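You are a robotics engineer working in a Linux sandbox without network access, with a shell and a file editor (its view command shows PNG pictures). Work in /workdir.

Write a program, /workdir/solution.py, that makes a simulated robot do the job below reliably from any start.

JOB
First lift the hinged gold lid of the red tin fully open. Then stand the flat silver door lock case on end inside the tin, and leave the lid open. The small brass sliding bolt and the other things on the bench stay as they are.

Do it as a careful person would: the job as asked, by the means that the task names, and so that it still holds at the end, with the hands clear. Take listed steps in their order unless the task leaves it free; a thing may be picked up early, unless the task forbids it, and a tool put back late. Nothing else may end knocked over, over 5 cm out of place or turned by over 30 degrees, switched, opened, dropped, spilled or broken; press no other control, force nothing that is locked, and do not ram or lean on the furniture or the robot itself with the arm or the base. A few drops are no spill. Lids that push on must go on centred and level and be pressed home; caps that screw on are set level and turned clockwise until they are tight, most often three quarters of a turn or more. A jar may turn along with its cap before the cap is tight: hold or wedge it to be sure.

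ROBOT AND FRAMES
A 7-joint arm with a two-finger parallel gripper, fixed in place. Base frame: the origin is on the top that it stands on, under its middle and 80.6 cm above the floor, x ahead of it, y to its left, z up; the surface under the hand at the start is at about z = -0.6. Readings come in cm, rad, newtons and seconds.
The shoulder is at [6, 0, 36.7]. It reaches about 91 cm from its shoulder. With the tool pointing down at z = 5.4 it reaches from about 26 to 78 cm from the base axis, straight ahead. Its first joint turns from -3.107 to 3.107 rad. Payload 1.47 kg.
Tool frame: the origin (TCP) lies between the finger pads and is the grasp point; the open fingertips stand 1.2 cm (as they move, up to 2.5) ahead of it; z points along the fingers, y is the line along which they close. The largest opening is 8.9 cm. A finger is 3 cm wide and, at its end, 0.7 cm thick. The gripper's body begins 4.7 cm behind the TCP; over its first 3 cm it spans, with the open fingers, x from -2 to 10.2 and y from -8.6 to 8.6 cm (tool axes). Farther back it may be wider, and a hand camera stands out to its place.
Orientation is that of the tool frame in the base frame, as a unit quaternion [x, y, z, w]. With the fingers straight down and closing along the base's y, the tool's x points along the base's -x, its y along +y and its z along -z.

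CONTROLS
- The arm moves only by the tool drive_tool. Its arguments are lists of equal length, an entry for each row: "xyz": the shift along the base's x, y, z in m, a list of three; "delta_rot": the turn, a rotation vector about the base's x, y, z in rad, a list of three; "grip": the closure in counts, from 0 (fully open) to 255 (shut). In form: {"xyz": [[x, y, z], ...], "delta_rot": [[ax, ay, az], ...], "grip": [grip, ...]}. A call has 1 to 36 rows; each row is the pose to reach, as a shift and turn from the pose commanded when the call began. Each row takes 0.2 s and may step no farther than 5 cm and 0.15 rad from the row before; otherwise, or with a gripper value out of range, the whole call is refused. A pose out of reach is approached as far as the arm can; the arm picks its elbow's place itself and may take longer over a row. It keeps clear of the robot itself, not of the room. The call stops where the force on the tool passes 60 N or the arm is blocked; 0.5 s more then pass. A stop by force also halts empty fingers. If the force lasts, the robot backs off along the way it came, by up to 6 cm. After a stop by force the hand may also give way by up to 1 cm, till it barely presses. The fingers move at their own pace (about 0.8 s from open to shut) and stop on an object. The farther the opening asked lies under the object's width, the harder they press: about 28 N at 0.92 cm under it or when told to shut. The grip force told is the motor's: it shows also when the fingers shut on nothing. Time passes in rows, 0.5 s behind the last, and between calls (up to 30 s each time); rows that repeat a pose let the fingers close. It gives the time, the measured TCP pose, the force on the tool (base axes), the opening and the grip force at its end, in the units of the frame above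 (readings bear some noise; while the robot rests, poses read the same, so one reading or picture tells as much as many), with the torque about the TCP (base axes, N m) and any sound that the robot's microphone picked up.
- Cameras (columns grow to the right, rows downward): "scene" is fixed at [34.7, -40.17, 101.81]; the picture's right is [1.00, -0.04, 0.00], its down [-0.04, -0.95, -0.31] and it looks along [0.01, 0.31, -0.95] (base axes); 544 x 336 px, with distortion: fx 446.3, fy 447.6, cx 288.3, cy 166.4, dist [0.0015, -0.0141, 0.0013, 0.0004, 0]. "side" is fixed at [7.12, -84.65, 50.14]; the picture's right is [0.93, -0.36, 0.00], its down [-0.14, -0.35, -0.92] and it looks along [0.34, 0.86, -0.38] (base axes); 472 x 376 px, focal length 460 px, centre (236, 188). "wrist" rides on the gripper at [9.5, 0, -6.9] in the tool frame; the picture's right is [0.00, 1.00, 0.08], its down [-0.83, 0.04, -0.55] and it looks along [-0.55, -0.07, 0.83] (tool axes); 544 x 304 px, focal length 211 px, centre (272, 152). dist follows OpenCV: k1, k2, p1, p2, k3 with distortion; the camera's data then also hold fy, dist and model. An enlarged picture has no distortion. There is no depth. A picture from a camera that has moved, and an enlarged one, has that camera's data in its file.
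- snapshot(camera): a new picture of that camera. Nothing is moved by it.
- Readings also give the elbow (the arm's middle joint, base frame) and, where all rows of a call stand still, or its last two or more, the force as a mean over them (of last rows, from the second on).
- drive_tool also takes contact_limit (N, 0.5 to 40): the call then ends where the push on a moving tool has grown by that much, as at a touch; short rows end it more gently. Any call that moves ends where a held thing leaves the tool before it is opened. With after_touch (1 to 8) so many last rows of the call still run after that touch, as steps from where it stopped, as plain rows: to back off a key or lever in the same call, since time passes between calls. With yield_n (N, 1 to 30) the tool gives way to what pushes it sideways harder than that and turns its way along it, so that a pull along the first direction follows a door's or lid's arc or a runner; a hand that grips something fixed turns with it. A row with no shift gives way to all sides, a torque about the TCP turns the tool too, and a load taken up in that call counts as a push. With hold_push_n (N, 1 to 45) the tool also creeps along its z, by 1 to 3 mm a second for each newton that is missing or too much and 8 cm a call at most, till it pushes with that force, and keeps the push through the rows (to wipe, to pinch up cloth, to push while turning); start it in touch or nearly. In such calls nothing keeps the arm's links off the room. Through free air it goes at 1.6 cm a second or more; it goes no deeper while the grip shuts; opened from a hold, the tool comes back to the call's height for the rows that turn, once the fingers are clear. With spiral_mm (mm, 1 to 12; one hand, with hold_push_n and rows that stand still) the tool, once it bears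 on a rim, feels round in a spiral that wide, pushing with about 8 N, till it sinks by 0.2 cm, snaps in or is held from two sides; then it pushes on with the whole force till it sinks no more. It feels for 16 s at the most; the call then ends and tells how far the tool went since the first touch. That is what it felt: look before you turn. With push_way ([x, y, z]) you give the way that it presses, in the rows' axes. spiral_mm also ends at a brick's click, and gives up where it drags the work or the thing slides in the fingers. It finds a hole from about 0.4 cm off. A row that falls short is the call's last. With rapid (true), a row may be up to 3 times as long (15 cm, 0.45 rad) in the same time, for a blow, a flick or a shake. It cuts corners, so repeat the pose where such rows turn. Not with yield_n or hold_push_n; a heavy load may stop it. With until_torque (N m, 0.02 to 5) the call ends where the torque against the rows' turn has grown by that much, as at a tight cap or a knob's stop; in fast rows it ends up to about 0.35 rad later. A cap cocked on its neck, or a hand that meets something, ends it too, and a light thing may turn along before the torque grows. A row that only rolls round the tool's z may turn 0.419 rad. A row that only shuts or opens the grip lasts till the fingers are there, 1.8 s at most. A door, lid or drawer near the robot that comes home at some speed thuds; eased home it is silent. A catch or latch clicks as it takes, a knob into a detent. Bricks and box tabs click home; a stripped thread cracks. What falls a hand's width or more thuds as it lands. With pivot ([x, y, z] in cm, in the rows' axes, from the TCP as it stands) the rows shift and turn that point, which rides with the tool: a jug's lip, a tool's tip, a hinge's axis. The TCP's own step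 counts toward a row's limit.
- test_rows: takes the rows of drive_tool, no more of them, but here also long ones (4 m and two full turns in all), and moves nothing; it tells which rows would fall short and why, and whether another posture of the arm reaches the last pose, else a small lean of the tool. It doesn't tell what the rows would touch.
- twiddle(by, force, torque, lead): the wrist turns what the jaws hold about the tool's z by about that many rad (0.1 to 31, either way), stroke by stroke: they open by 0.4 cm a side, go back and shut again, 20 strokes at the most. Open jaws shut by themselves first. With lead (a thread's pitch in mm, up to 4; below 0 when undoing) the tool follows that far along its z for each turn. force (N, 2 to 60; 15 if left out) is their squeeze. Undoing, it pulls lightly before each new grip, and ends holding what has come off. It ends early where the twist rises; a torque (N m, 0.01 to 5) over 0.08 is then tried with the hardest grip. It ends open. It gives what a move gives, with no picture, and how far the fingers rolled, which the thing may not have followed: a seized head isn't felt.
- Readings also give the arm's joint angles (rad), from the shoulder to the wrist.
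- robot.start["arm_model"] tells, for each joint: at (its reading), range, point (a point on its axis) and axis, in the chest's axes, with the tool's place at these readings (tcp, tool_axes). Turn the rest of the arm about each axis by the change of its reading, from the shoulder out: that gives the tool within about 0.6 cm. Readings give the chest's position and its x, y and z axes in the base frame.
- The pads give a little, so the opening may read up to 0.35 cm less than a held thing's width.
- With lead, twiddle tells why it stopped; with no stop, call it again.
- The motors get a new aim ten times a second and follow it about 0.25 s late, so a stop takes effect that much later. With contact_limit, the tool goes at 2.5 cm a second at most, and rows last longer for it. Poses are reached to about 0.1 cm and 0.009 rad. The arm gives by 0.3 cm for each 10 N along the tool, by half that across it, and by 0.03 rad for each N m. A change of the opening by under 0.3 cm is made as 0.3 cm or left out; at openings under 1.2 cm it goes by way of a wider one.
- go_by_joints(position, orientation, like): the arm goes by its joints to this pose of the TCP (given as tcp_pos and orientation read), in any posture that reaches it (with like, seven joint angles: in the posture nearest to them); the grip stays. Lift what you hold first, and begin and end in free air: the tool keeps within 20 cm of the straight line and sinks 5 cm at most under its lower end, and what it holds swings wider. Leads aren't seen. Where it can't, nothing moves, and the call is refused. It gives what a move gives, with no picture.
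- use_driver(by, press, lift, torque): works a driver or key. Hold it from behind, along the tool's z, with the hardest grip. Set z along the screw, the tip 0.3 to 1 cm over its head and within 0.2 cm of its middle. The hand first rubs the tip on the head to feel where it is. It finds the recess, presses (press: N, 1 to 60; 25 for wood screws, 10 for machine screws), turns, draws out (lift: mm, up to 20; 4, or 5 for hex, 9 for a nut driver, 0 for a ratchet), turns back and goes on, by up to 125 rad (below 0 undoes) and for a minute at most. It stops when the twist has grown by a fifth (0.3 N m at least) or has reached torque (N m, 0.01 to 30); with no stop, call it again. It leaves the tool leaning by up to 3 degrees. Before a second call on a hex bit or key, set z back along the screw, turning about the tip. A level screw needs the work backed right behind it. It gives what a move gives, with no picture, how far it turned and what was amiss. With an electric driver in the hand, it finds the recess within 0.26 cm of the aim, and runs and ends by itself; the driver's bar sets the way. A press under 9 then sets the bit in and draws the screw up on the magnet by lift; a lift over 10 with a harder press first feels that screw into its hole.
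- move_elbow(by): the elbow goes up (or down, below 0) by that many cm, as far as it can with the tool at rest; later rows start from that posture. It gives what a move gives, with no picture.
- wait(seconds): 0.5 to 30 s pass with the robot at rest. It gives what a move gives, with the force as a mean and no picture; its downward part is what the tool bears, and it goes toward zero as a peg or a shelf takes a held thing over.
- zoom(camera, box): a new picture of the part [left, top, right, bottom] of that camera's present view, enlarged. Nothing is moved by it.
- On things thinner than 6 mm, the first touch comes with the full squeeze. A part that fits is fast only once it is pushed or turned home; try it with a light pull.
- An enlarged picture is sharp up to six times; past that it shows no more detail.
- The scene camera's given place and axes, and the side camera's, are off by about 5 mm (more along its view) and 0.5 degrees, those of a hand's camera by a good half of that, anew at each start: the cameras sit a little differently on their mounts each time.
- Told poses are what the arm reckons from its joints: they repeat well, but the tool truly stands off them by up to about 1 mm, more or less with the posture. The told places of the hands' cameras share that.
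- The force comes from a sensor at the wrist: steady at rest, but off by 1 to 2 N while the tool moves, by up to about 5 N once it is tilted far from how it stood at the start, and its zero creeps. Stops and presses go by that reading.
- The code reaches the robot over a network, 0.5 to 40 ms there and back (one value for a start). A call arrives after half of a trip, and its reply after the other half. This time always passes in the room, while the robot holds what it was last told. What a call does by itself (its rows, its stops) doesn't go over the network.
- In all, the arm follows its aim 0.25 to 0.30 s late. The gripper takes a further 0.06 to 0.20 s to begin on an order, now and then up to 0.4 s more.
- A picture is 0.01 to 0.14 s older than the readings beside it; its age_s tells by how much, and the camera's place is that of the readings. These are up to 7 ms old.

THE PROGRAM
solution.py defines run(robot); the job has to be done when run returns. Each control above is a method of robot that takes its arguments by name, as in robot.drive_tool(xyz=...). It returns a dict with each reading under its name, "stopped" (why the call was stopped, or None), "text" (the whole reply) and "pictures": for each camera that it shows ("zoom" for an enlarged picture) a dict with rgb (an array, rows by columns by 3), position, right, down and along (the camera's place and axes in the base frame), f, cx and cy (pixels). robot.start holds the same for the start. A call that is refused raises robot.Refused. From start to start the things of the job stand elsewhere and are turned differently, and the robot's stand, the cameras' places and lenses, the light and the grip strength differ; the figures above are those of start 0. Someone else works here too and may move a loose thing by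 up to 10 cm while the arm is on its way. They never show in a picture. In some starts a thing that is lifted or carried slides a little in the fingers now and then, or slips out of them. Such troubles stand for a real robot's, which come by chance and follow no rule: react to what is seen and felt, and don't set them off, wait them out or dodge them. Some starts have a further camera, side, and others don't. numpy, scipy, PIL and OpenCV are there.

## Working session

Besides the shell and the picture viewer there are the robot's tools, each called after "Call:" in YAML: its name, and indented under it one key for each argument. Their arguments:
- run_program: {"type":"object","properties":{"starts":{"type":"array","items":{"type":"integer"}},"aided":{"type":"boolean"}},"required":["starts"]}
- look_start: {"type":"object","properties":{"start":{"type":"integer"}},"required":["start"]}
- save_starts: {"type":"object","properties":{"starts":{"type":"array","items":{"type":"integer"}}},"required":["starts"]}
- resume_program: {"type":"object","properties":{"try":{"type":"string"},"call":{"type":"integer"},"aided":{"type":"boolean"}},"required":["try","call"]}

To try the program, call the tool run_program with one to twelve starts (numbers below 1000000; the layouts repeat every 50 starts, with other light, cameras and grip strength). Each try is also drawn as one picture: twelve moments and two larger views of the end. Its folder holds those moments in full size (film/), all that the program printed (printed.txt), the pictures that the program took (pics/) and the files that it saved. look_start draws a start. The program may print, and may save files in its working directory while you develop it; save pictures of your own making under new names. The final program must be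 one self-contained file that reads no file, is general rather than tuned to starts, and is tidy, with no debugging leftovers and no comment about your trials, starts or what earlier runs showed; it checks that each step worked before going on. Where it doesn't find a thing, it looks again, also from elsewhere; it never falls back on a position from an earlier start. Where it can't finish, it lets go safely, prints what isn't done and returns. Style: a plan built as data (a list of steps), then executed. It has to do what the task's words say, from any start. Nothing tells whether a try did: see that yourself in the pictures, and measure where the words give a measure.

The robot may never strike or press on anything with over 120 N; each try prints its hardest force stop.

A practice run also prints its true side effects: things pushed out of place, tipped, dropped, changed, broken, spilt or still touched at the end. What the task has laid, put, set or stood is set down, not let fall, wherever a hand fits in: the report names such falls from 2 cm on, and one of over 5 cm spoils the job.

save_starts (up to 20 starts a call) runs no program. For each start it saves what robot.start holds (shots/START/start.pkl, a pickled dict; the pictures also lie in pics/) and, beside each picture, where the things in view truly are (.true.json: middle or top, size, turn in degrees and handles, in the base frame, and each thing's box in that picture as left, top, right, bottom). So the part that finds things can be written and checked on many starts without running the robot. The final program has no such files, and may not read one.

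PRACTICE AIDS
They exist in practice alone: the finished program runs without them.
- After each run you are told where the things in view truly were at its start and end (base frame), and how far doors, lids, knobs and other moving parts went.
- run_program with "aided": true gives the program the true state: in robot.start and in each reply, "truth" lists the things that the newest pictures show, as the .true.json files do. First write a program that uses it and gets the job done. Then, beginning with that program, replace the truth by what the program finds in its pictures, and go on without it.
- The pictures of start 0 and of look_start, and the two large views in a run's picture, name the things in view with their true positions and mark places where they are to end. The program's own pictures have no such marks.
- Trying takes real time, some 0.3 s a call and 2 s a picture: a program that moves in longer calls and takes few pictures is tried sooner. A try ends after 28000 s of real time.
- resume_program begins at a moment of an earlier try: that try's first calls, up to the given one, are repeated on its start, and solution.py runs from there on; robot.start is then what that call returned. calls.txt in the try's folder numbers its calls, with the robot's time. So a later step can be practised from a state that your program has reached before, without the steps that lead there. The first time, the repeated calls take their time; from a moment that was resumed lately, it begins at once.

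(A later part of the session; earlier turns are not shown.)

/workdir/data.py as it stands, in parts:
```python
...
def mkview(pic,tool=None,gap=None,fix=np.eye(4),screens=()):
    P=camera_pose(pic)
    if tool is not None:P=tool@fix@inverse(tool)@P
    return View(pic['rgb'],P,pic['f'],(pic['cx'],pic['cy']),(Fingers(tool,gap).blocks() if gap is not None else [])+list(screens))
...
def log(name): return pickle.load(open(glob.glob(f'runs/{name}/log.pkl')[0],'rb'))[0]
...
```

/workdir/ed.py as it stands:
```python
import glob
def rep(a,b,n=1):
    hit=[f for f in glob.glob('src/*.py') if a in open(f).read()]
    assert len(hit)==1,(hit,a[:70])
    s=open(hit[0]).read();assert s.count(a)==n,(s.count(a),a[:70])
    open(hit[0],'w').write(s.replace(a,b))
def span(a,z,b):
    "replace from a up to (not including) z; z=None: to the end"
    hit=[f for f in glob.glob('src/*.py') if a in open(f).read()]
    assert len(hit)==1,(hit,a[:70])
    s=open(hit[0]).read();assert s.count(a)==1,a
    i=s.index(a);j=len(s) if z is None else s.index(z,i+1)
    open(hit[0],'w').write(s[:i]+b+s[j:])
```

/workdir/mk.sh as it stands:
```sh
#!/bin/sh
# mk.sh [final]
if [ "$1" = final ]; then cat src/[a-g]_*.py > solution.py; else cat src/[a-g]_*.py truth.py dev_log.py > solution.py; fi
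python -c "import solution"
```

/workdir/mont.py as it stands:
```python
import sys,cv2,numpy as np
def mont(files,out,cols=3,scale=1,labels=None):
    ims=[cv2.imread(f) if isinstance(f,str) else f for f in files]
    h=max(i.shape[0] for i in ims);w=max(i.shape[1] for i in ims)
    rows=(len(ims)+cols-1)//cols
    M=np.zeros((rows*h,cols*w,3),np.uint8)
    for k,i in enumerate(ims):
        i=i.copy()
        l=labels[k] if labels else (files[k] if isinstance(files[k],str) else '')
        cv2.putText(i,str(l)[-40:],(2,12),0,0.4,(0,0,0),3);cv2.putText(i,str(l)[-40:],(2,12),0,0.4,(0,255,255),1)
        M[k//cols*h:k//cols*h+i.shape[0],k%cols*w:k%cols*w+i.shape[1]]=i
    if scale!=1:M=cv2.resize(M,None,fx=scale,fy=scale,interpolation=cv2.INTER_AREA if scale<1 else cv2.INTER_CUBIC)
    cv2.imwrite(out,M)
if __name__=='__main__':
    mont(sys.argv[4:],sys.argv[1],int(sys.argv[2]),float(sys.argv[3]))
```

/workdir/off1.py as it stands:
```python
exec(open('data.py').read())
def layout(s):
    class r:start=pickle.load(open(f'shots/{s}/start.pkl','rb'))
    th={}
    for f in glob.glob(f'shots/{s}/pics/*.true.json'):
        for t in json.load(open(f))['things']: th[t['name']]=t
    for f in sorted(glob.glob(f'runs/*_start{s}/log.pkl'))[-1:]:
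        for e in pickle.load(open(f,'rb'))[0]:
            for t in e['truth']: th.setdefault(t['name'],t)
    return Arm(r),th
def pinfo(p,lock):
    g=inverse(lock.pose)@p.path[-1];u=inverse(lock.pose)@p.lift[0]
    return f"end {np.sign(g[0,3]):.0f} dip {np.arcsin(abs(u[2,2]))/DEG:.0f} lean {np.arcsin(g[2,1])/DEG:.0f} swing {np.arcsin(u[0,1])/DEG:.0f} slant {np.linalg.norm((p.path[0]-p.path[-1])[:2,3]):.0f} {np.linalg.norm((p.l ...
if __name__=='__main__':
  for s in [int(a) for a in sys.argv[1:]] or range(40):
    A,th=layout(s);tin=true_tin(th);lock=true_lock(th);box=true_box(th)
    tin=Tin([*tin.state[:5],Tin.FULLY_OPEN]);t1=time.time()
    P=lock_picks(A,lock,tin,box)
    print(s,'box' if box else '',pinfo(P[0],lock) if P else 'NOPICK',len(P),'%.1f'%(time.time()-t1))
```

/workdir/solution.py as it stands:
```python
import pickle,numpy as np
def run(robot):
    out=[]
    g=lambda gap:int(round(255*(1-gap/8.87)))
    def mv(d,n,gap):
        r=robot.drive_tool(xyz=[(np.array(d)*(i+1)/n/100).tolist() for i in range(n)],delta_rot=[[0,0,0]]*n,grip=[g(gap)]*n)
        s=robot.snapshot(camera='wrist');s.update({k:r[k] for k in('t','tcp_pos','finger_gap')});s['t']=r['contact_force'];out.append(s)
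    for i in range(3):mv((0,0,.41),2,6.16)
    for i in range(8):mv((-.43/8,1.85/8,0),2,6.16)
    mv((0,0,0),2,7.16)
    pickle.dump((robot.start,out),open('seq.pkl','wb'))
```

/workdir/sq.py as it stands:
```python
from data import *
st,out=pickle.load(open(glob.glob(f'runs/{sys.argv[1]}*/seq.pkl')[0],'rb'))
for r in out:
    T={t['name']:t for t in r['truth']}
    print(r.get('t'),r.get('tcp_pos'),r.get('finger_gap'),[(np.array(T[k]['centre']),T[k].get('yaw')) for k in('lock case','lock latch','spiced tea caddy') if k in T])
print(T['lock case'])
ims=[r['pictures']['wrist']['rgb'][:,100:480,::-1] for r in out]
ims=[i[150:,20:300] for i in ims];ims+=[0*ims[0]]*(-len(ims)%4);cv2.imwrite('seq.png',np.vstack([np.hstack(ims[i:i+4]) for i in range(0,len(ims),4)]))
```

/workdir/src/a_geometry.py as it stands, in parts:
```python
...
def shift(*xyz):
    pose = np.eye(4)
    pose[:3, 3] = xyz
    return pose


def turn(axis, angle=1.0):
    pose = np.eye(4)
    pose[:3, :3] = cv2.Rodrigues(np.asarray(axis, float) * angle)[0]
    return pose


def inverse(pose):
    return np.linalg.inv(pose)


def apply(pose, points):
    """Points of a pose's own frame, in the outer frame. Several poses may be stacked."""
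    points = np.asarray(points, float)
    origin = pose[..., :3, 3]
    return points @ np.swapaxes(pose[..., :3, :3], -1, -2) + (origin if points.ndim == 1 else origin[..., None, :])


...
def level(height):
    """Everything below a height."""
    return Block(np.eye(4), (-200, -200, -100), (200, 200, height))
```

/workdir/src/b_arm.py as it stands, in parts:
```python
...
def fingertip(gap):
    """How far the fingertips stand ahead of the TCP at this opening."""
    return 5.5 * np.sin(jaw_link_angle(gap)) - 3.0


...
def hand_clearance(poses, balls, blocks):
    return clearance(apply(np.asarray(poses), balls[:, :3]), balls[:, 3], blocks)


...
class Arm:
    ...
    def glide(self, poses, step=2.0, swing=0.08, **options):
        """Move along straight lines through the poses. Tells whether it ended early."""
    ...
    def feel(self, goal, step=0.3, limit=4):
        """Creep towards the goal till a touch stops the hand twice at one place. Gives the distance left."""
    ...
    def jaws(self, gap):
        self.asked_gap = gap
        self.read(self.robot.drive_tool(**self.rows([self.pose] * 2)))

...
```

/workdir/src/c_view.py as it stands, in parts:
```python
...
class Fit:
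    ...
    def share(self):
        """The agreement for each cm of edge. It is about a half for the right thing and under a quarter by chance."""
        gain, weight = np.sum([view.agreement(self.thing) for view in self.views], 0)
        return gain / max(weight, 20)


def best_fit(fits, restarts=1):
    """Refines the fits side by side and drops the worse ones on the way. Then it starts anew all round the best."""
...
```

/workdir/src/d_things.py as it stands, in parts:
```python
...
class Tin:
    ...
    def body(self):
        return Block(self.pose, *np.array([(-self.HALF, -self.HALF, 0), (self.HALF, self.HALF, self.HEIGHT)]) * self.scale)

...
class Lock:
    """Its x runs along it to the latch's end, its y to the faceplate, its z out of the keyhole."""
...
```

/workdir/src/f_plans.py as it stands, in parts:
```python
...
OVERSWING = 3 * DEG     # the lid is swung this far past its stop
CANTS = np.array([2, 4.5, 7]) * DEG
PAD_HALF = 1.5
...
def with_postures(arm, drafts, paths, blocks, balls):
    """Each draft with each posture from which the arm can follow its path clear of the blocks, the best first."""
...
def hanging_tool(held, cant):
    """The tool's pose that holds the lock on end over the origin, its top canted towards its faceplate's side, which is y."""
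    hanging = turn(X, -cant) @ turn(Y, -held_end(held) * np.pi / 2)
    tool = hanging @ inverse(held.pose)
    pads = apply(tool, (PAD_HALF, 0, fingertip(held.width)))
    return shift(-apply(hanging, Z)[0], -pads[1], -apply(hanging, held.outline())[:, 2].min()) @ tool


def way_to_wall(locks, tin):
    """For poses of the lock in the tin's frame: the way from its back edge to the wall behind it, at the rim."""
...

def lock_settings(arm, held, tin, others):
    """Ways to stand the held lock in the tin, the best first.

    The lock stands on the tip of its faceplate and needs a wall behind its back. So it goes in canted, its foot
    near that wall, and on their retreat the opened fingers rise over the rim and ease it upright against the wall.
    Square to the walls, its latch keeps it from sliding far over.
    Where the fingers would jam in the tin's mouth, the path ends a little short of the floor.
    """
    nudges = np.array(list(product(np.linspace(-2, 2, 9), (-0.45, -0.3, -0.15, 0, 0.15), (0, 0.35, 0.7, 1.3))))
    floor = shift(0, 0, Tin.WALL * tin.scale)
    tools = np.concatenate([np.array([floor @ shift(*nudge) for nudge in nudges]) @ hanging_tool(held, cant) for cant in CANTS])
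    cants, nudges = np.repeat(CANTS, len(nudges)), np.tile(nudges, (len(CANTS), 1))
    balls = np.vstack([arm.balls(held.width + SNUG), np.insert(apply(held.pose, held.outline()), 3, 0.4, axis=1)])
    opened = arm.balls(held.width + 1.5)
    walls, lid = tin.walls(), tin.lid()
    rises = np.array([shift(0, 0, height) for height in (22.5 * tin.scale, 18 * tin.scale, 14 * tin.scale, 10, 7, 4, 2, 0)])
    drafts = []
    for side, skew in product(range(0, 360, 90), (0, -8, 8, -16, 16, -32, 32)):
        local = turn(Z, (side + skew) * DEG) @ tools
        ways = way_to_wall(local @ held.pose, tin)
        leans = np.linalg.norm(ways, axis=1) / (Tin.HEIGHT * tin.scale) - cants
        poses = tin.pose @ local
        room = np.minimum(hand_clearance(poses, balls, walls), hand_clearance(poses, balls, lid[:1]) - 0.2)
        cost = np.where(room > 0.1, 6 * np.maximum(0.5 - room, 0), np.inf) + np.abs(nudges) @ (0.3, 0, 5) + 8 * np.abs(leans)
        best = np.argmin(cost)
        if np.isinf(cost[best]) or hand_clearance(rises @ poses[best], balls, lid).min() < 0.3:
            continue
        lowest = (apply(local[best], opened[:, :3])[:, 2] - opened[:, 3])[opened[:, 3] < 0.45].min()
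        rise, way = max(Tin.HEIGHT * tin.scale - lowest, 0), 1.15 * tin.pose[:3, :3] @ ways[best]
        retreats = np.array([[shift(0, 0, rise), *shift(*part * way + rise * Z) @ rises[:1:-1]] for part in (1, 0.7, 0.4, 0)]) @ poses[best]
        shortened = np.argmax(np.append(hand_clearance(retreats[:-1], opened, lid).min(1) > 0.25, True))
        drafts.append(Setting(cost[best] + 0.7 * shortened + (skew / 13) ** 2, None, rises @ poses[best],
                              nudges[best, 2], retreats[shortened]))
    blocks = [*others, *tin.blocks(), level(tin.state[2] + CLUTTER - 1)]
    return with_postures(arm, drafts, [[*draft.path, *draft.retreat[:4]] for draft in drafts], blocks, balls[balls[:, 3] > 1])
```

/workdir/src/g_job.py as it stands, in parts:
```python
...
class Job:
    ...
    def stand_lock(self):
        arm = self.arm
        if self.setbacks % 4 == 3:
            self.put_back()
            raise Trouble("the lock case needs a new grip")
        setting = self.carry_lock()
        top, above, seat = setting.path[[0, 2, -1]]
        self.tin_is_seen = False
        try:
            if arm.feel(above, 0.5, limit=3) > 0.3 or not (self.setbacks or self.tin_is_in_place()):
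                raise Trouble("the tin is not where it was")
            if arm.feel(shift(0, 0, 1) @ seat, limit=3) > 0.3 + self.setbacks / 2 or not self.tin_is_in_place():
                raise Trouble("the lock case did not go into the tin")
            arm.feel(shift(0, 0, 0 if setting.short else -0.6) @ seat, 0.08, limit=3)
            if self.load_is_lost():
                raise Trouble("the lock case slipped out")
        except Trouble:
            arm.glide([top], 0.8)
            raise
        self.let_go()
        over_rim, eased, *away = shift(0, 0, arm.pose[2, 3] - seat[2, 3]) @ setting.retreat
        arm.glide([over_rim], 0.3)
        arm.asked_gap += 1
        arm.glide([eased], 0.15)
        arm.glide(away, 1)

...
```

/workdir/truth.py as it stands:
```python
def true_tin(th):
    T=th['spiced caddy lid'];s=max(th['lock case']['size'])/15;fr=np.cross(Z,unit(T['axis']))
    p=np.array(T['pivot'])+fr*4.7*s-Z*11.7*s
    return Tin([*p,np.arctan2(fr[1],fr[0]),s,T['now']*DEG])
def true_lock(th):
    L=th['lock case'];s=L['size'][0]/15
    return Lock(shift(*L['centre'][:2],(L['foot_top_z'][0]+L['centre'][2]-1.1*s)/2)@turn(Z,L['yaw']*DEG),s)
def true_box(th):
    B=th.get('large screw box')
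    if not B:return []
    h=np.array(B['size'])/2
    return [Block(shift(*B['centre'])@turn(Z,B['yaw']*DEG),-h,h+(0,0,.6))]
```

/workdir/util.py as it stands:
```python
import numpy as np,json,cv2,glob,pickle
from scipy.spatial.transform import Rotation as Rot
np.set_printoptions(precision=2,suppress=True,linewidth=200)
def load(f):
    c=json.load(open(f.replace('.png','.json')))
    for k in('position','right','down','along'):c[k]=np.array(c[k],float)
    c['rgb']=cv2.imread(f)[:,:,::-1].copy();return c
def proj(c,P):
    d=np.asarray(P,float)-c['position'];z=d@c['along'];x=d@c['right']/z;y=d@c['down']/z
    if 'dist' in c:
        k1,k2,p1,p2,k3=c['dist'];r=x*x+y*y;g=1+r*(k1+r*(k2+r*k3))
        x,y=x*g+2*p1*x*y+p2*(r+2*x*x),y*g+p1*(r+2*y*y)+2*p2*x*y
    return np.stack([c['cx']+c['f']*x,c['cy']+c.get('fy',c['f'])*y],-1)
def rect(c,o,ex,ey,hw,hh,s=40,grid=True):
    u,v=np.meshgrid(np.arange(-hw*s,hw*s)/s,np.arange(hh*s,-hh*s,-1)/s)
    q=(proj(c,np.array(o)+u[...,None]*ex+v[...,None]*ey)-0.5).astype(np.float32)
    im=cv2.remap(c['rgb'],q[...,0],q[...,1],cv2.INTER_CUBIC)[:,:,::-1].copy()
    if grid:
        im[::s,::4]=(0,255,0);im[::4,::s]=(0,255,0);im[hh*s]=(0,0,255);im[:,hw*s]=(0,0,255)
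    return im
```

```bash
cd /workdir && sed -i "s/cv2.imwrite('seq.png'.*/ims=[i[150:,20:300] for i in ims];ims+=[0*ims[0]]*(-len(ims)%4);cv2.imwrite('seq.png',np.vstack([np.hstack(ims[i:i+4]) for i in range(0,len(ims),4)]))/; s/,np.array(T\[k\]\['size'\]) if k=='lock case' else ''/,T[k].get('yaw')/" sq.py && python sq.py 023
```

```text
[-0.2, 0.5, -0.6] [32.05, -40.46, 13.25] 6.2 [(array([ 33.9, -39.9,   7.6]), -75.0), (array([ 34.5, -40.1,   5.3]), -160.0)]
[0.1, 0.5, -0.2] [32.04, -40.44, 13.7] 6.2 [(array([ 33.9, -39.9,   7.6]), -75.0), (array([ 34.5, -40.1,   5.3]), -160.0)]
[-0.5, 0.3, -0.4] [32.05, -40.47, 14.1] 6.2 [(array([ 33.9, -39.9,   7.6]), -75.0), (array([ 34.5, -40.1,   5.3]), -160.0)]
[-0.5, 0.2, -0.2] [32.03, -40.23, 14.13] 6.2 [(array([ 33.8, -39.7,   7.5]), -75.0), (array([ 34.5, -40.1,   5.3]), -160.0)]
[-0.3, 0.6, 0.0] [31.94, -40.02, 14.08] 6.2 [(array([ 33.8, -39.6,   7.5]), -75.0), (array([ 34.5, -40.1,   5.3]), -160.0)]
[-0.4, 0.7, -0.4] [31.91, -39.76, 14.1] 6.2 [(array([ 33.8, -39.5,   7.4]), -75.0), (array([ 34.5, -40.1,   5.3]), -160.0)]
[-0.5, 0.5, -0.4] [31.87, -39.52, 14.07] 6.2 [(array([ 33.7, -39.3,   7.3]), -75.0), (array([ 34.5, -40.1,   5.3]), -160.0)]
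[0.2, -0.4, 0.1] [31.8, -39.41, 14.19] 6.2 [(array([ 33.9, -39.9,   6.7]), -70.0), (array([ 34.5, -40.1,   5.3]), -160.0)]
[0.0, -0.1, 0.0] [31.77, -39.15, 14.1] 6.2 [(array([ 33.9, -39.9,   6.7]), -70.0), (array([ 34.5, -40.1,   5.3]), -160.0)]
[0.2, -0.1, 0.0] [31.75, -38.92, 14.1] 6.2 [(array([ 33.9, -39.9,   6.7]), -70.0), (array([ 34.5, -40.1,   5.3]), -160.0)]
[-0.4, -2.0, -0.1] [31.61, -38.73, 14.13] 6.24 [(array([ 33.9, -39.8,   6.7]), -71.0), (array([ 34.4, -40. ,   5.3]), -161.0)]
[-0.1, -0.2, 0.1] [31.64, -38.68, 14.13] 7.25 [(array([ 33.9, -39.8,   6.7]), -72.0), (array([ 34.4, -40. ,   5.3]), -161.0)]
{'name': 'lock case', 'centre': [33.9, -39.8, 6.7], 'size': [16.1, 5.6, 2.4], 'yaw': -72.0, 'tilt': 90, 'foot_top_z': [-1.8, 15.2]}
```

View /workdir/seq.png

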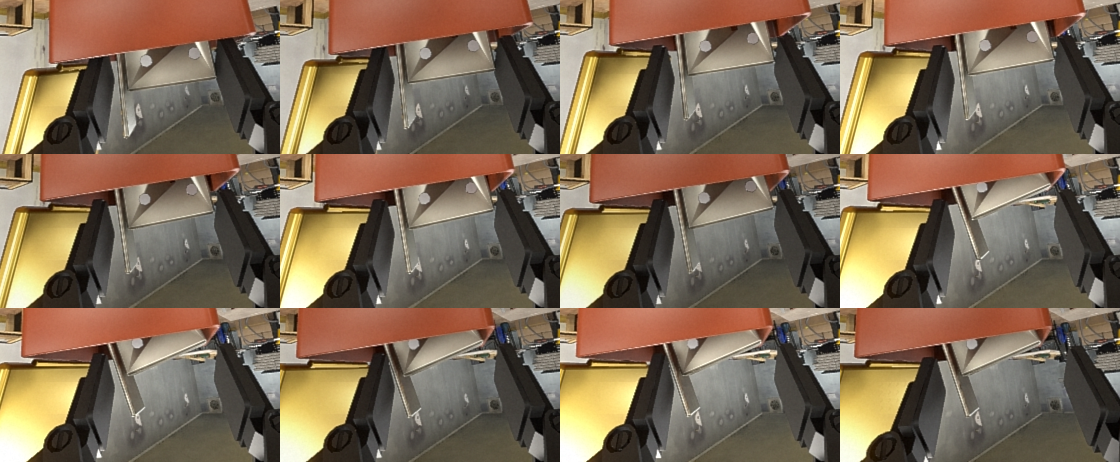

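```bash
cd /workdir && cat > t10.py <<'EOF'
from data import *
st,out=pickle.load(open(glob.glob('runs/023*/seq.pkl')[0],'rb'))
L=log('020_start26');e=L[23];tin=Tin(e['tin']);load=Lock(*e['load']);print(tin.state,true_tin(e['th']).state)
ims=[];lock=Lock(shift(0,0,-1)@e['tool']@load.pose,load.scale)
for i in (0,2,4,6,7):
    r=out[i];tool=shift(*r['tcp_pos']);tool[:3,:3]=Rotation.from_quat(st['orientation']).as_matrix()
    v=mkview(r['pictures']['wrist'],tool,6.2,e['offset'],[tin.body()])
    foot=apply(lock.pose,np.array([7.5,2.5,1.1])*lock.scale)
    b=partial(moved_lock,lock=lock,pivot=shift(*foot-lock.pose[:3,3])@lock.pose)
    f=best_fit(Fit(b,(0,0,0,0,0,a),(.1,.1 if i<7 else 1,.1,.01,.01,.04),[v]) for a in np.arange(-.4,.4,.05))
    T=inverse(tool)@f.thing.pose
    print(i,f.state,'%.2f'%f.share(),'cant',np.arcsin(f.thing.pose[2,1])/DEG,'flat',np.arcsin(f.thing.pose[2,2])/DEG,'corner in tool',apply(T,np.array([(-5.45,-2.6,0),(-5.45,-2.6,1.45)])*lock.scale).ravel(),fingertip(6.2))
    if i in(2,6,7):ims.append(cv2.resize(v.rgb[150:290,220:400,::-1],None,fx=2.6,fy=2.6,interpolation=cv2.INTER_CUBIC))
cv2.imwrite('seq.png',np.hstack(ims))
EOF
python t10.py
```

```text
[ 34.44 -39.87  -0.88   1.91   1.07   1.86] [ 34.48 -40.06  -0.96   1.92   1.07   1.83]
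0 [ 0.16  0.03 -0.01 -0.   -0.    0.04] 0.33 cant -2.311227821882997 flat -0.20415779812930734 corner in tool [-2.1   3.28  1.91 -0.95  3.26  0.86] 2.0408332644514244
2 [ 0.2   0.   -0.02  0.   -0.    0.04] 0.38 cant -2.2015014340116585 flat -0.17465637286412647 corner in tool [-1.51  3.29  2.58 -0.36  3.27  1.53] 2.0408332644514244
4 [ 0.14  0.03 -0.01 -0.   -0.01  0.08] 0.39 cant 0.02463682225934991 flat 0.06194747290758869 corner in tool [-1.46  3.34  2.73 -0.31  3.32  1.67] 2.0408332644514244
6 [ 0.09  0.06 -0.01  0.   -0.    0.12] 0.36 cant 2.2150563710985676 flat -0.1697319484530969 corner in tool [-1.29  3.32  2.78 -0.14  3.3   1.73] 2.0408332644514244
7 [ 0.02  2.1  -0.02 -0.01 -0.    0.29] 0.35 cant 12.26039584418286 flat -0.03296908435191226 corner in tool [-0.33  3.37  3.9   0.82  3.34  2.85] 2.0408332644514244
```

View /workdir/seq.png

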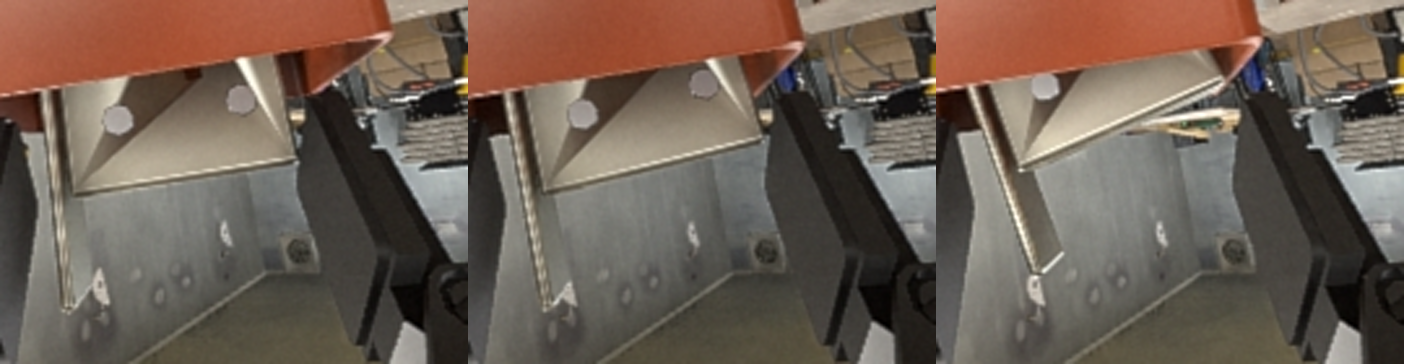

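```bash
cd /workdir && python - <<'EOF'
from scipy.spatial.transform import Rotation
print(Rotation.from_quat([-0.082, 0.928, 0.064, 0.357]).as_matrix())
EOF
sed -i 's/for i in range(3):mv((0,0,.41),2,6.16)/for i in range(3):mv((.26,.07,.41),2,6.16)/' solution.py; sed -i "s/runs\/023/runs\/'+sys.argv[1]+'/; s/(0,2,4,6,7)/(0,2,6,8,11)/; s/i in(2,6,7)/i in(2,8,11)/" t10.py
```

```text
[[-0.73150713 -0.1979963   0.65245289]
 [-0.10655429  0.97834816  0.17742905]
 [-0.67345638  0.06026897 -0.73676601]]
```

Call:
resume_program:
  try: "020_start26"
  call: 129
  aided: true

```text
start 26: the program ran to its end; ended at 208 s after 24 calls; force stops 0; side effects: the hand isn't clear of spiced caddy lid; picture: runs/024_start26/film.png
truly, at the start (base frame, cm): spiced caddy lid middle [34.8, -40.6, 13.5], turned to 17.1 degrees (shut 0.0, open 105.0); lock case middle [62.6, -3.3, 0.3], turned -12.0 degrees; spiced tea caddy middle [34.7, -40.4, 5.3], turned -161.0 degrees; digital caliper middle [27.8, -16.0, -0.3], turned -32.0 degrees
truly, at the end (base frame, cm): spiced caddy lid middle [36.5, -46.1, 16.5], turned to 105.0 degrees (shut 0.0, open 105.0); lock case middle [34.0, -39.5, 6.7], turned -77.0 degrees; spiced tea caddy middle [34.4, -39.7, 5.3], turned -162.0 degrees; digital caliper middle [27.8, -16.0, -0.3], turned -32.0 degrees; caliper jaw middle [23.3, -11.6, -0.1], slid to -0.0 (shut 0.0, open 11.0); blue clamp jaw middle [37.7, -4.9, 0.1], slid to -3.32 (shut -3.3, open 10.4); sliding clamp middle [37.7, -6.8, 0.1], turned -55.0 degrees; bolt knob middle [48.7, -6.2, 0.4], slid to -0.0 (shut 0.0, open 2.8); barrel bolt middle [49.0, -6.5, 0.0], turned -45.0 degrees; door spindle middle [66.1, -14.1, -0.4], turned 32.0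 degrees
truly, parts that move: spiced caddy lid turns from 0 (shut) to 105 (open) degrees: 17.1 at the start, 17.1 to 105 on the way, 105 at the end; caliper jaw slides from 0 (shut) to 110 (open) mm: -0 at the start, -0 to -0 on the way, -0 at the end; blue clamp jaw slides from -33 (shut) to 104 (open) mm: -33.2 at the start, -33.2 to -33.2 on the way, -33.2 at the end; bolt knob slides from 0 (shut) to 28 (open) mm: -0 at the start, -0 to -0 on the way, -0 at the end
```

```bash
cd /workdir && python sq.py 024 | cut -c1-90; python t10.py 024
```

```text
[-0.3, 0.6, -0.5] [32.31, -40.44, 13.26] 6.2 [(array([ 33.9, -39.9,   7.6]), -76.0), (arra
[0.1, 0.4, -0.3] [32.57, -40.4, 13.7] 6.2 [(array([ 34. , -39.9,   7.6]), -78.0), (array([
[-0.4, 0.4, -0.5] [32.76, -40.23, 14.08] 6.2 [(array([ 34. , -39.8,   7.6]), -78.0), (arra
[-0.4, 0.0, -0.3] [32.75, -40.02, 14.08] 6.2 [(array([ 34. , -39.7,   7.5]), -79.0), (arra
[-0.2, 0.4, -0.2] [32.75, -39.83, 14.05] 6.2 [(array([ 34. , -39.6,   7.5]), -79.0), (arra
[-0.1, 0.8, 0.1] [32.72, -39.56, 14.1] 6.2 [(array([ 34. , -39.4,   7.4]), -79.0), (array(
[-0.5, 0.7, -0.3] [32.59, -39.32, 14.13] 6.2 [(array([ 33.9, -39.3,   7.3]), -78.0), (arra
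[-0.1, 0.6, -0.2] [32.59, -39.18, 14.12] 6.2 [(array([ 33.9, -39.2,   7.3]), -78.0), (arra
[0.0, -0.1, 0.0] [32.56, -38.94, 14.12] 6.2 [(array([ 34.1, -39.9,   6.7]), -75.0), (array
[0.3, -2.1, 0.0] [32.48, -38.76, 14.12] 6.24 [(array([ 34.1, -39.8,   6.7]), -76.0), (arra
[0.3, -1.5, 0.2] [32.41, -38.48, 14.15] 6.24 [(array([ 34. , -39.5,   6.7]), -77.0), (arra
[0.1, -0.2, 0.2] [32.41, -38.47, 14.15] 7.25 [(array([ 34. , -39.5,   6.7]), -77.0), (arra
{'name': 'lock case', 'centre': [34.0, -39.5, 6.7], 'size': [16.1, 5.6, 2.4], 'yaw': -77.0
[ 34.44 -39.87  -0.88   1.91   1.07   1.86] [ 34.48 -40.06  -0.96   1.92   1.07   1.83]
0 [ 0.19  0.03 -0.02  0.   -0.    0.04] 0.31 cant -2.30265309290942 flat -0.1622494601031561 corner in tool [-1.9   3.32  1.78 -0.75  3.3   0.73] 2.0408332644514244
2 [ 0.06  0.04  0.01 -0.    0.    0.05] 0.27 cant -1.8367796013007038 flat -0.32455218026082183 corner in tool [-1.    3.25  1.94  0.15  3.23  0.89] 2.0408332644514244
6 [ 0.09  0.08 -0.01 -0.    0.    0.13] 0.30 cant 2.762743541943691 flat -0.3308572177254891 corner in tool [-0.63  3.37  2.33  0.53  3.35  1.29] 2.0408332644514244
8 [ 0.1   2.05 -0.03  0.   -0.    0.29] 0.38 cant 11.757583694936562 flat -0.01738947703649132 corner in tool [0.18 3.   3.31 1.33 2.99 2.26] 2.0408332644514244
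11 [-0.01  1.93 -0.01 -0.   -0.    0.3 ] 0.39 cant 12.762206697439531 flat -0.209824212036122 corner in tool [0.24 2.83 3.31 1.39 2.81 2.27] 2.0408332644514244
```

```bash
cd /workdir && cat > solution.py <<'EOF'
import pickle,numpy as np
def run(robot):
    out=[]
    g=lambda gap:int(round(255*(1-gap/8.87)))
    def mv(d,n,gap,rot=(0,0,0),**k):
        r=robot.drive_tool(xyz=[(np.array(d)*(i+1)/n/100).tolist() for i in range(n)],delta_rot=[(np.array(rot)*(i+1)/n).tolist() for i in range(n)],grip=[g(gap)]*n,**k)
        s=robot.snapshot(camera='wrist');s.update({k:r[k] for k in('t','tcp_pos','finger_gap','orientation')});s['t']=r['contact_force'];out.append(s)
    mv((0,0,0),6,0,np.array((.97,.22,0))*.07)
    mv((0,0,-1.6),20,0,contact_limit=4)
    mv((0,0,0),2,6.16)
    for i in range(2):mv((.25,.07,.62),3,6.16)
    for i in range(6):mv((-.43/8,1.85/8,0),2,6.16)
    mv((-.1,.4,0),4,7.16)
    pickle.dump((robot.start,out),open('seq.pkl','wb'))
EOF
sed -i "s/st\['orientation'\]/r['orientation']/; s/(0,2,6,8,11)/(1,4,7,9,10,11)/; s/in(2,8,11)/in(4,9,11)/" t10.py
```

```text
(no output)
```

Call:
resume_program:
  try: "020_start26"
  call: 126
  aided: true

```text
start 26: the program ran to its end; ended at 206 s after 24 calls; force stops 0; side effects: the hand isn't clear of spiced caddy lid; picture: runs/025_start26/film.png
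truly, at the start (base frame, cm): spiced caddy lid middle [34.8, -40.6, 13.5], turned to 17.1 degrees (shut 0.0, open 105.0); lock case middle [62.6, -3.3, 0.3], turned -12.0 degrees; spiced tea caddy middle [34.7, -40.4, 5.3], turned -161.0 degrees; digital caliper middle [27.8, -16.0, -0.3], turned -32.0 degrees
truly, at the end (base frame, cm): spiced caddy lid middle [36.7, -46.3, 16.5], turned to 105.0 degrees (shut 0.0, open 105.0); lock case middle [33.7, -38.5, 7.6], turned -85.0 degrees; spiced tea caddy middle [34.4, -40.0, 5.3], turned -160.0 degrees; digital caliper middle [27.8, -16.0, -0.3], turned -32.0 degrees; caliper jaw middle [23.3, -11.6, -0.1], slid to -0.0 (shut 0.0, open 11.0); blue clamp jaw middle [37.7, -4.9, 0.1], slid to -3.32 (shut -3.3, open 10.4); sliding clamp middle [37.7, -6.8, 0.1], turned -55.0 degrees; bolt knob middle [48.7, -6.2, 0.4], slid to -0.0 (shut 0.0, open 2.8); barrel bolt middle [49.0, -6.5, 0.0], turned -45.0 degrees; door spindle middle [66.1, -14.1, -0.4], turned 32.0 degrees
truly, parts that move: spiced caddy lid turns from 0 (shut) to 105 (open) degrees: 17.1 at the start, 17 to 105 on the way, 105 at the end; caliper jaw slides from 0 (shut) to 110 (open) mm: -0 at the start, -0 to -0 on the way, -0 at the end; blue clamp jaw slides from -33 (shut) to 104 (open) mm: -33.2 at the start, -33.2 to -33.2 on the way, -33.2 at the end; bolt knob slides from 0 (shut) to 28 (open) mm: -0 at the start, -0 to -0 on the way, -0 at the end; lock latch slides from 0 (shut) to 12 (open) mm: -0 at the start, -0 to -0 on the way, -0 at the end; gauge fence slides from 0 (shut) to 77 (open) mm: 0 at the start, 0 to 0 on the way, 0 at the end; strap hinge leaf turns from 0 (shut) to 175 (open) degrees: -0 at the start, -0 to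 -0 on the way, -0 at the end
```

```bash
cd /workdir && python sq.py 025 | cut -c1-130; python t10.py 025
```

```text
[0.0, 0.0, -4.4] [31.99, -40.53, 13.85] 5.66 [(array([ 33.5, -39.5,   8.8]), 86.0), (array([ 34.5, -42.2,   5.7]), None), (array([
[0.0, -0.3, -3.0] [31.97, -40.53, 13.0] 5.66 [(array([ 33.5, -39.5,   8. ]), 86.0), (array([ 34.5, -42.2,   4.8]), None), (array([
[0.1, 0.6, 0.6] [31.97, -40.52, 13.0] 6.2 [(array([ 33.8, -39.3,   7.9]), 102.0), (array([ 34.6, -42. ,   4.8]), None), (array([ 3
[0.0, 0.5, 0.1] [32.28, -40.42, 13.64] 6.2 [(array([ 33.8, -39.2,   7.9]), 101.0), (array([ 34.6, -41.9,   4.8]), None), (array([ 
[-0.3, 0.5, -0.3] [32.5, -40.37, 14.23] 6.2 [(array([ 33.8, -39.1,   7.9]), 101.0), (array([ 34.6, -41.9,   4.8]), None), (array([
[-0.1, 0.1, -0.1] [32.48, -40.13, 14.22] 6.2 [(array([ 33.8, -39. ,   7.8]), 101.0), (array([ 34.6, -41.9,   4.8]), None), (array(
[-0.1, 0.5, 0.0] [32.44, -39.9, 14.21] 6.2 [(array([ 33.7, -38.9,   7.8]), 101.0), (array([ 34.6, -41.8,   4.8]), None), (array([ 
[-0.2, 0.3, -0.1] [32.32, -39.72, 14.21] 6.2 [(array([ 33.7, -38.8,   7.7]), 101.0), (array([ 34.6, -41.7,   4.8]), None), (array(
[-0.1, 0.5, -0.3] [32.29, -39.46, 14.2] 6.2 [(array([ 33.7, -38.7,   7.7]), 101.0), (array([ 34.6, -41.7,   4.8]), None), (array([
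[0.0, 0.0, -0.1] [32.26, -39.24, 14.18] 6.2 [(array([ 33.7, -38.5,   7.6]), -86.0), (array([ 34.5, -41.6,   4.8]), None), (array([
[0.1, -0.1, 0.1] [32.24, -39.04, 14.19] 6.2 [(array([ 33.7, -38.5,   7.6]), -85.0), (array([ 34.5, -41.6,   4.8]), None), (array([
[0.0, 0.0, 0.0] [32.1, -38.61, 14.24] 7.22 [(array([ 33.7, -38.5,   7.6]), -85.0), (array([ 34.5, -41.6,   4.8]), None), (array([ 
{'name': 'lock case', 'centre': [33.7, -38.5, 7.6], 'size': [16.1, 5.6, 2.4], 'yaw': -85.0, 'tilt': 90, 'foot_top_z': [-0.4, 15.7]
[ 34.44 -39.87  -0.88   1.91   1.07   1.86] [ 34.48 -40.06  -0.96   1.92   1.07   1.83]
1 [-0.06 -0.04  0.02  0.    0.   -0.01] 0.36 cant -5.218170551286047 flat -0.40246090232562004 corner in tool [-2.49  2.76  1.5  -1.34  2.73  0.46] 2.0408332644514244
4 [-0.   -0.05 -0.04 -0.   -0.    0.03] 0.27 cant -3.1299869680161665 flat -0.0034457757554750084 corner in tool [-1.16  3.05  2.35 -0.01  3.03  1.3 ] 2.0408332644514244
7 [-0.04 -0.31 -0.01  0.   -0.    0.06] 0.35 cant -0.9720616297040783 flat -0.12120619233384991 corner in tool [-1.07  3.14  2.44  0.08  3.12  1.39] 2.0408332644514244
9 [ 0.03 -0.28 -0.01  0.   -0.    0.1 ] 0.37 cant 1.2739213304074655 flat -0.17721471654603244 corner in tool [-0.87  3.15  2.6   0.28  3.13  1.55] 2.0408332644514244
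10 [-0.04 -0.13 -0.02  0.   -0.    0.11] 0.40 cant 1.5598785034812437 flat -0.0609781227264992 corner in tool [-0.91  2.86  2.58  0.23  2.84  1.53] 2.0408332644514244
11 [ 0.05 -0.19 -0.06  0.   -0.01  0.1 ] 0.40 cant 1.2894649067082848 flat 0.11135787918216156 corner in tool [-0.98  2.4   2.71  0.16  2.39  1.65] 2.0408332644514244
```

```bash
cd /workdir && rm -rf src_v4 && cp -r src src_v4 && cat off2.py && cat > e41.py <<'EOF'
from ed import *
rep('CANTS = np.array([2, 4.5, 7]) * DEG','CANTS = np.array([4, 6, 7.5, 9]) * DEG')
span('def lock_settings(',None,'''def lock_settings(arm, held, tin, others):
    """Ways to stand the held lock in the tin, the best first.

    The lock stands on the tip of its faceplate and needs a wall behind its back. So it goes in canted, its heel
    ending at that wall, and on their retreat the opened fingers rise over the rim and ease it upright against the wall.
    Square to the walls, its latch keeps it from sliding far over.
    Where the fingers would jam in the tin's mouth, the path ends a little short of the floor.
    """
    nudges = np.array(list(product(np.linspace(-2, 2, 9), (-0.45, -0.3, -0.15, 0, 0.15), (0, 0.35, 0.7, 1.3))))
    floor, rim = shift(0, 0, Tin.WALL * tin.scale), Tin.HEIGHT * tin.scale
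    tools = np.concatenate([np.array([floor @ shift(*nudge) for nudge in nudges]) @ hanging_tool(held, cant) for cant in CANTS])
    cants, nudges = np.repeat(CANTS, len(nudges)), np.tile(nudges, (len(CANTS), 1))
    hand, opened, outline = arm.balls(held.width + SNUG), arm.balls(held.width + LOOSE), held.outline()
    balls = np.vstack([hand, np.column_stack([apply(held.pose, outline), 0.45 * np.sign(outline[:, 1])])])
    walls, lid = tin.walls(), tin.lid()
    heights = (22.5 * tin.scale, 18 * tin.scale, 14 * tin.scale, 10, 7, 4, 1, 0)
    drafts = []
    for side, skew in product(range(0, 360, 90), (0, -8, 8, -16, 16, -32, 32)):
        facing = turn(Z, (side + skew) * DEG)
        ways = way_to_wall(facing @ tools @ held.pose, tin)
        leans = np.linalg.norm(ways, axis=1) / rim - cants
        poses = tin.pose @ facing @ tools
        room = np.minimum(hand_clearance(poses, balls, walls), hand_clearance(poses, balls, lid[:1]) - 0.2)
        cost = np.where(room > 0.1, 6 * np.maximum(0.5 - room, 0), np.inf) + np.abs(nudges) @ (0.3, 0, 5) + 25 * np.abs(leans)
        best = np.argmin(cost)
        seat, front = poses[best], (tin.pose @ facing)[:3, 1]
        path = np.array([shift(*0.07 * min(height, heights[2]) * front + height * Z) for height in heights]) @ seat
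        if np.isinf(cost[best]) or hand_clearance(path, balls, lid).min() < 0.25:
            continue
        rise = max(-hand_clearance(facing @ tools[best], hand[hand[:, 3] < 0.45], [level(rim)]), 0)
        over_rim = shift(*rise * (Z + 0.5 * seat[:3, 2] * (1, 1, 0))) @ seat
        way = 1.15 * tin.pose[:3, :3] @ ways[best]
        retreats = np.array([[np.eye(4), *(shift(*part * way + height * Z) for height in heights[:1:-1])]
                             for part in (1, 0.7, 0.4, 0)]) @ over_rim
        shortened = np.argmax(np.append(hand_clearance(retreats[:-1], opened, lid).min(1) > 0.25, True))
        drafts.append(Setting(cost[best] + shortened + (skew / 13) ** 2, None, path, nudges[best, 2], retreats[shortened]))
    blocks = [*others, *tin.blocks(), level(tin.state[2] + CLUTTER - 1)]
    return with_postures(arm, drafts, [[*draft.path, *draft.retreat[:4]] for draft in drafts], blocks, balls[balls[:, 3] > 1])


''')
rep('''        top, above, seat = setting.path[[0, 2, -1]]''','''        top, above, near, seat = setting.path[[0, 2, -2, -1]]''')
rep('arm.feel(shift(0, 0, 1) @ seat, limit=3)','arm.feel(near, limit=3)')
rep('''        arm.asked_gap += 1
        arm.glide([eased], 0.15)
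''','''        arm.glide([eased], 0.08)
        arm.jaws(arm.asked_gap + LOOSE - SNUG)
''')
EOF
python e41.py
```

```text
exec(open('off1.py').read().split("if __name__")[0])
def sinfo(st,h,tin):
    L=inverse(tin.pose)@st.path[-1]@h.pose;w=np.linalg.norm(way_to_wall(L[None],tin));cant=-np.arcsin(L[2,1])
    return 'c%.1f yaw %4.0f cant %2.0f lean %2.0f short %.1f ease %.1f'%(st.cost,np.arctan2(-L[0,1],L[1,1])/DEG,cant/DEG,(w/11.5/tin.scale-cant)/DEG,st.short,np.linalg.norm((st.retreat[1]-st.retreat[0])[:3,3])/w/1.15)
for s in [int(a) for a in sys.argv[1:]] or range(40):
    A,th=layout(s);tin=true_tin(th);lock=true_lock(th);box=true_box(th)
    tin=Tin([*tin.state[:5],Tin.FULLY_OPEN]);t=time.time()
    held=Lock(inverse(lock_grip(lock,-1,45*DEG)),lock.scale);o=[]
    for d in (0,60):
        h=moved_lock(np.array([0,0,0,0,-d*DEG,0]),held,shift(-1.1,0,fingertip(held.width)-.4))
        st=lock_settings(A,h,tin,box);o.append(sinfo(st[0],h,tin) if st else '  --')
    print(s,'s%.2f'%tin.scale,' | '.join(o),'%.1fs'%(time.time()-t))
```

```bash
cd /workdir && python off2.py 2>&1 | cut -c1-150
```

```text
0 s0.96 c2.9 yaw   -0 cant  6 lean  0 short 0.0 ease 1.0 | c1.4 yaw  180 cant  7 lean  0 short 0.0 ease 1.0 3.8s
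1 s1.02 c2.5 yaw    0 cant  6 lean  0 short 0.0 ease 1.0 | c2.3 yaw    0 cant  6 lean -0 short 0.0 ease 1.0 3.8s
2 s1.03 c3.4 yaw   82 cant  7 lean  0 short 0.0 ease 1.0 | c2.2 yaw   -0 cant  6 lean -0 short 0.0 ease 1.0 4.0s
3 s1.07 c3.7 yaw   82 cant  7 lean  0 short 0.0 ease 1.0 | c2.1 yaw    0 cant  6 lean  0 short 0.0 ease 1.0 4.1s
4 s0.93 c3.6 yaw   82 cant  7 lean -0 short 0.0 ease 1.0 | c2.2 yaw  180 cant  7 lean  0 short 0.0 ease 1.0 4.0s
5 s1.07 c2.3 yaw   -0 cant  7 lean -1 short 0.0 ease 1.0 | c3.1 yaw    8 cant  6 lean -0 short 0.0 ease 1.0 3.7s
6 s0.99 c3.5 yaw   -8 cant  7 lean -0 short 0.0 ease 1.0 | c2.3 yaw   -0 cant  6 lean -0 short 0.0 ease 1.0 3.8s
7 s0.99 c2.7 yaw    0 cant  6 lean  0 short 0.0 ease 1.0 | c2.7 yaw  180 cant  6 lean -0 short 0.0 ease 1.0 3.8s
8 s0.98 c3.0 yaw   -0 cant  6 lean  0 short 0.0 ease 1.0 | c2.0 yaw  180 cant  6 lean -0 short 0.0 ease 1.0 3.7s
9 s0.98 c3.7 yaw   82 cant  7 lean -0 short 0.0 ease 1.0 | c1.9 yaw  180 cant  6 lean -0 short 0.0 ease 1.0 3.6s
10 s1.06 c3.5 yaw   82 cant  7 lean  0 short 0.0 ease 1.0 | c3.7 yaw   -0 cant  6 lean  0 short 0.0 ease 1.0 3.6s
11 s0.96 c3.6 yaw   82 cant  7 lean -0 short 0.0 ease 1.0 | c2.4 yaw  180 cant  7 lean  0 short 0.0 ease 1.0 3.6s
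12 s1.03 c3.3 yaw   82 cant  7 lean  0 short 0.0 ease 1.0 | c2.3 yaw    0 cant  6 lean -0 short 0.0 ease 1.0 3.6s
13 s1.01 c2.6 yaw   -0 cant  6 lean  0 short 0.0 ease 1.0 | c2.3 yaw   -0 cant  6 lean -0 short 0.0 ease 1.0 3.6s
14 s1.01 c2.5 yaw    0 cant  6 lean  0 short 0.0 ease 1.0 | c2.3 yaw    0 cant  6 lean -0 short 0.0 ease 1.0 3.7s
15 s1.07 c3.7 yaw   82 cant  7 lean  0 short 0.0 ease 1.0 | c2.5 yaw    8 cant  6 lean -0 short 0.0 ease 1.0 3.7s
16 s0.97 c2.8 yaw   -0 cant  6 lean  0 short 0.0 ease 1.0 | c2.8 yaw    0 cant  7 lean  0 short 0.0 ease 1.0 3.7s
17 s0.97 c2.9 yaw    0 cant  6 lean  0 short 0.0 ease 1.0 | c1.9 yaw  180 cant  7 lean  0 short 0.0 ease 1.0 3.9s
18 s0.92 c3.5 yaw   -8 cant  7 lean -0 short 0.0 ease 1.0 | c1.3 yaw  180 cant  7 lean  0 short 0.0 ease 1.0 3.8s
19 s1.03 c2.5 yaw   -0 cant  6 lean  0 short 0.0 ease 1.0 | c2.1 yaw   -0 cant  6 lean -0 short 0.0 ease 1.0 3.8s
20 s1.01 c2.6 yaw    0 cant  6 lean  0 short 0.0 ease 1.0 | c2.3 yaw    0 cant  6 lean -0 short 0.0 ease 1.0 3.0s
21 s0.98 c3.1 yaw   -0 cant  6 lean  0 short 0.0 ease 1.0 | c2.0 yaw  180 cant  6 lean -0 short 0.0 ease 1.0 3.0s
22 s1.03 c2.7 yaw    0 cant  6 lean  0 short 0.0 ease 1.0 | c3.6 yaw    0 cant  6 lean -0 short 0.0 ease 1.0 2.9s
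23 s0.95 c3.2 yaw    0 cant  6 lean  0 short 0.0 ease 1.0 | c1.6 yaw  180 cant  7 lean  0 short 0.0 ease 1.0 3.1s
24 s1.06 c6.2 yaw  -82 cant  6 lean -0 short 0.0 ease 0.0 | c2.1 yaw    0 cant  6 lean  0 short 0.0 ease 1.0 3.0s
25 s1.05 c3.3 yaw   -0 cant  6 lean  0 short 0.0 ease 1.0 | c3.6 yaw   -0 cant  6 lean -0 short 0.0 ease 1.0 3.0s
26 s1.07 c3.6 yaw   82 cant  7 lean  0 short 0.0 ease 1.0 | c4.0 yaw   -8 cant  6 lean -0 short 0.0 ease 1.0 2.9s
27 s1.05 c7.1 yaw  -82 cant  6 lean -0 short 0.0 ease 0.0 |   -- 2.8s
28 s0.96 c3.2 yaw    0 cant  6 lean  0 short 0.0 ease 1.0 | c2.4 yaw    0 cant  7 lean  0 short 0.0 ease 1.0 2.9s
29 s1.07 c2.3 yaw    0 cant  7 lean -1 short 0.0 ease 1.0 | c2.5 yaw    8 cant  6 lean -0 short 0.0 ease 1.0 3.0s
30 s0.99 c2.7 yaw   -0 cant  6 lean  0 short 0.0 ease 1.0 | c2.7 yaw  180 cant  6 lean -0 short 0.0 ease 1.0 3.0s
31 s0.98 c2.9 yaw    0 cant  6 lean  0 short 0.0 ease 1.0 | c2.5 yaw    0 cant  6 lean -0 short 0.0 ease 1.0 3.1s
32 s0.98 c2.9 yaw   -0 cant  6 lean  0 short 0.0 ease 1.0 | c2.4 yaw   -0 cant  6 lean -0 short 0.0 ease 1.0 3.0s
33 s0.95 c3.3 yaw    0 cant  6 lean  0 short 0.0 ease 1.0 | c1.3 yaw  180 cant  7 lean  0 short 0.0 ease 1.0 3.7s
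34 s0.93 c7.0 yaw  -82 cant  4 lean  1 short 0.0 ease 0.0 | c2.2 yaw  172 cant  7 lean  0 short 0.0 ease 1.0 3.4s
35 s0.99 c2.7 yaw    0 cant  6 lean  0 short 0.0 ease 1.0 | c3.1 yaw    0 cant  6 lean -0 short 0.0 ease 1.0 3.6s
36 s0.97 c3.6 yaw   82 cant  7 lean -0 short 0.0 ease 1.0 | c1.9 yaw  180 cant  7 lean  0 short 0.0 ease 1.0 3.6s
37 s0.93 c3.4 yaw   -8 cant  7 lean -0 short 0.0 ease 1.0 | c6.2 yaw  -90 cant  9 lean -2 short 0.0 ease 0.0 3.5s
38 s1.07 c3.7 yaw   82 cant  7 lean  0 short 0.0 ease 1.0 | c3.4 yaw    8 cant  6 lean -0 short 0.0 ease 1.0 3.4s
39 s0.97 c3.6 yaw   82 cant  7 lean -0 short 0.0 ease 1.0 | c2.7 yaw    0 cant  7 lean  0 short 0.0 ease 1.0 3.5s
```

```bash
cd /workdir && ./mk.sh
```

```text
(no output)
```

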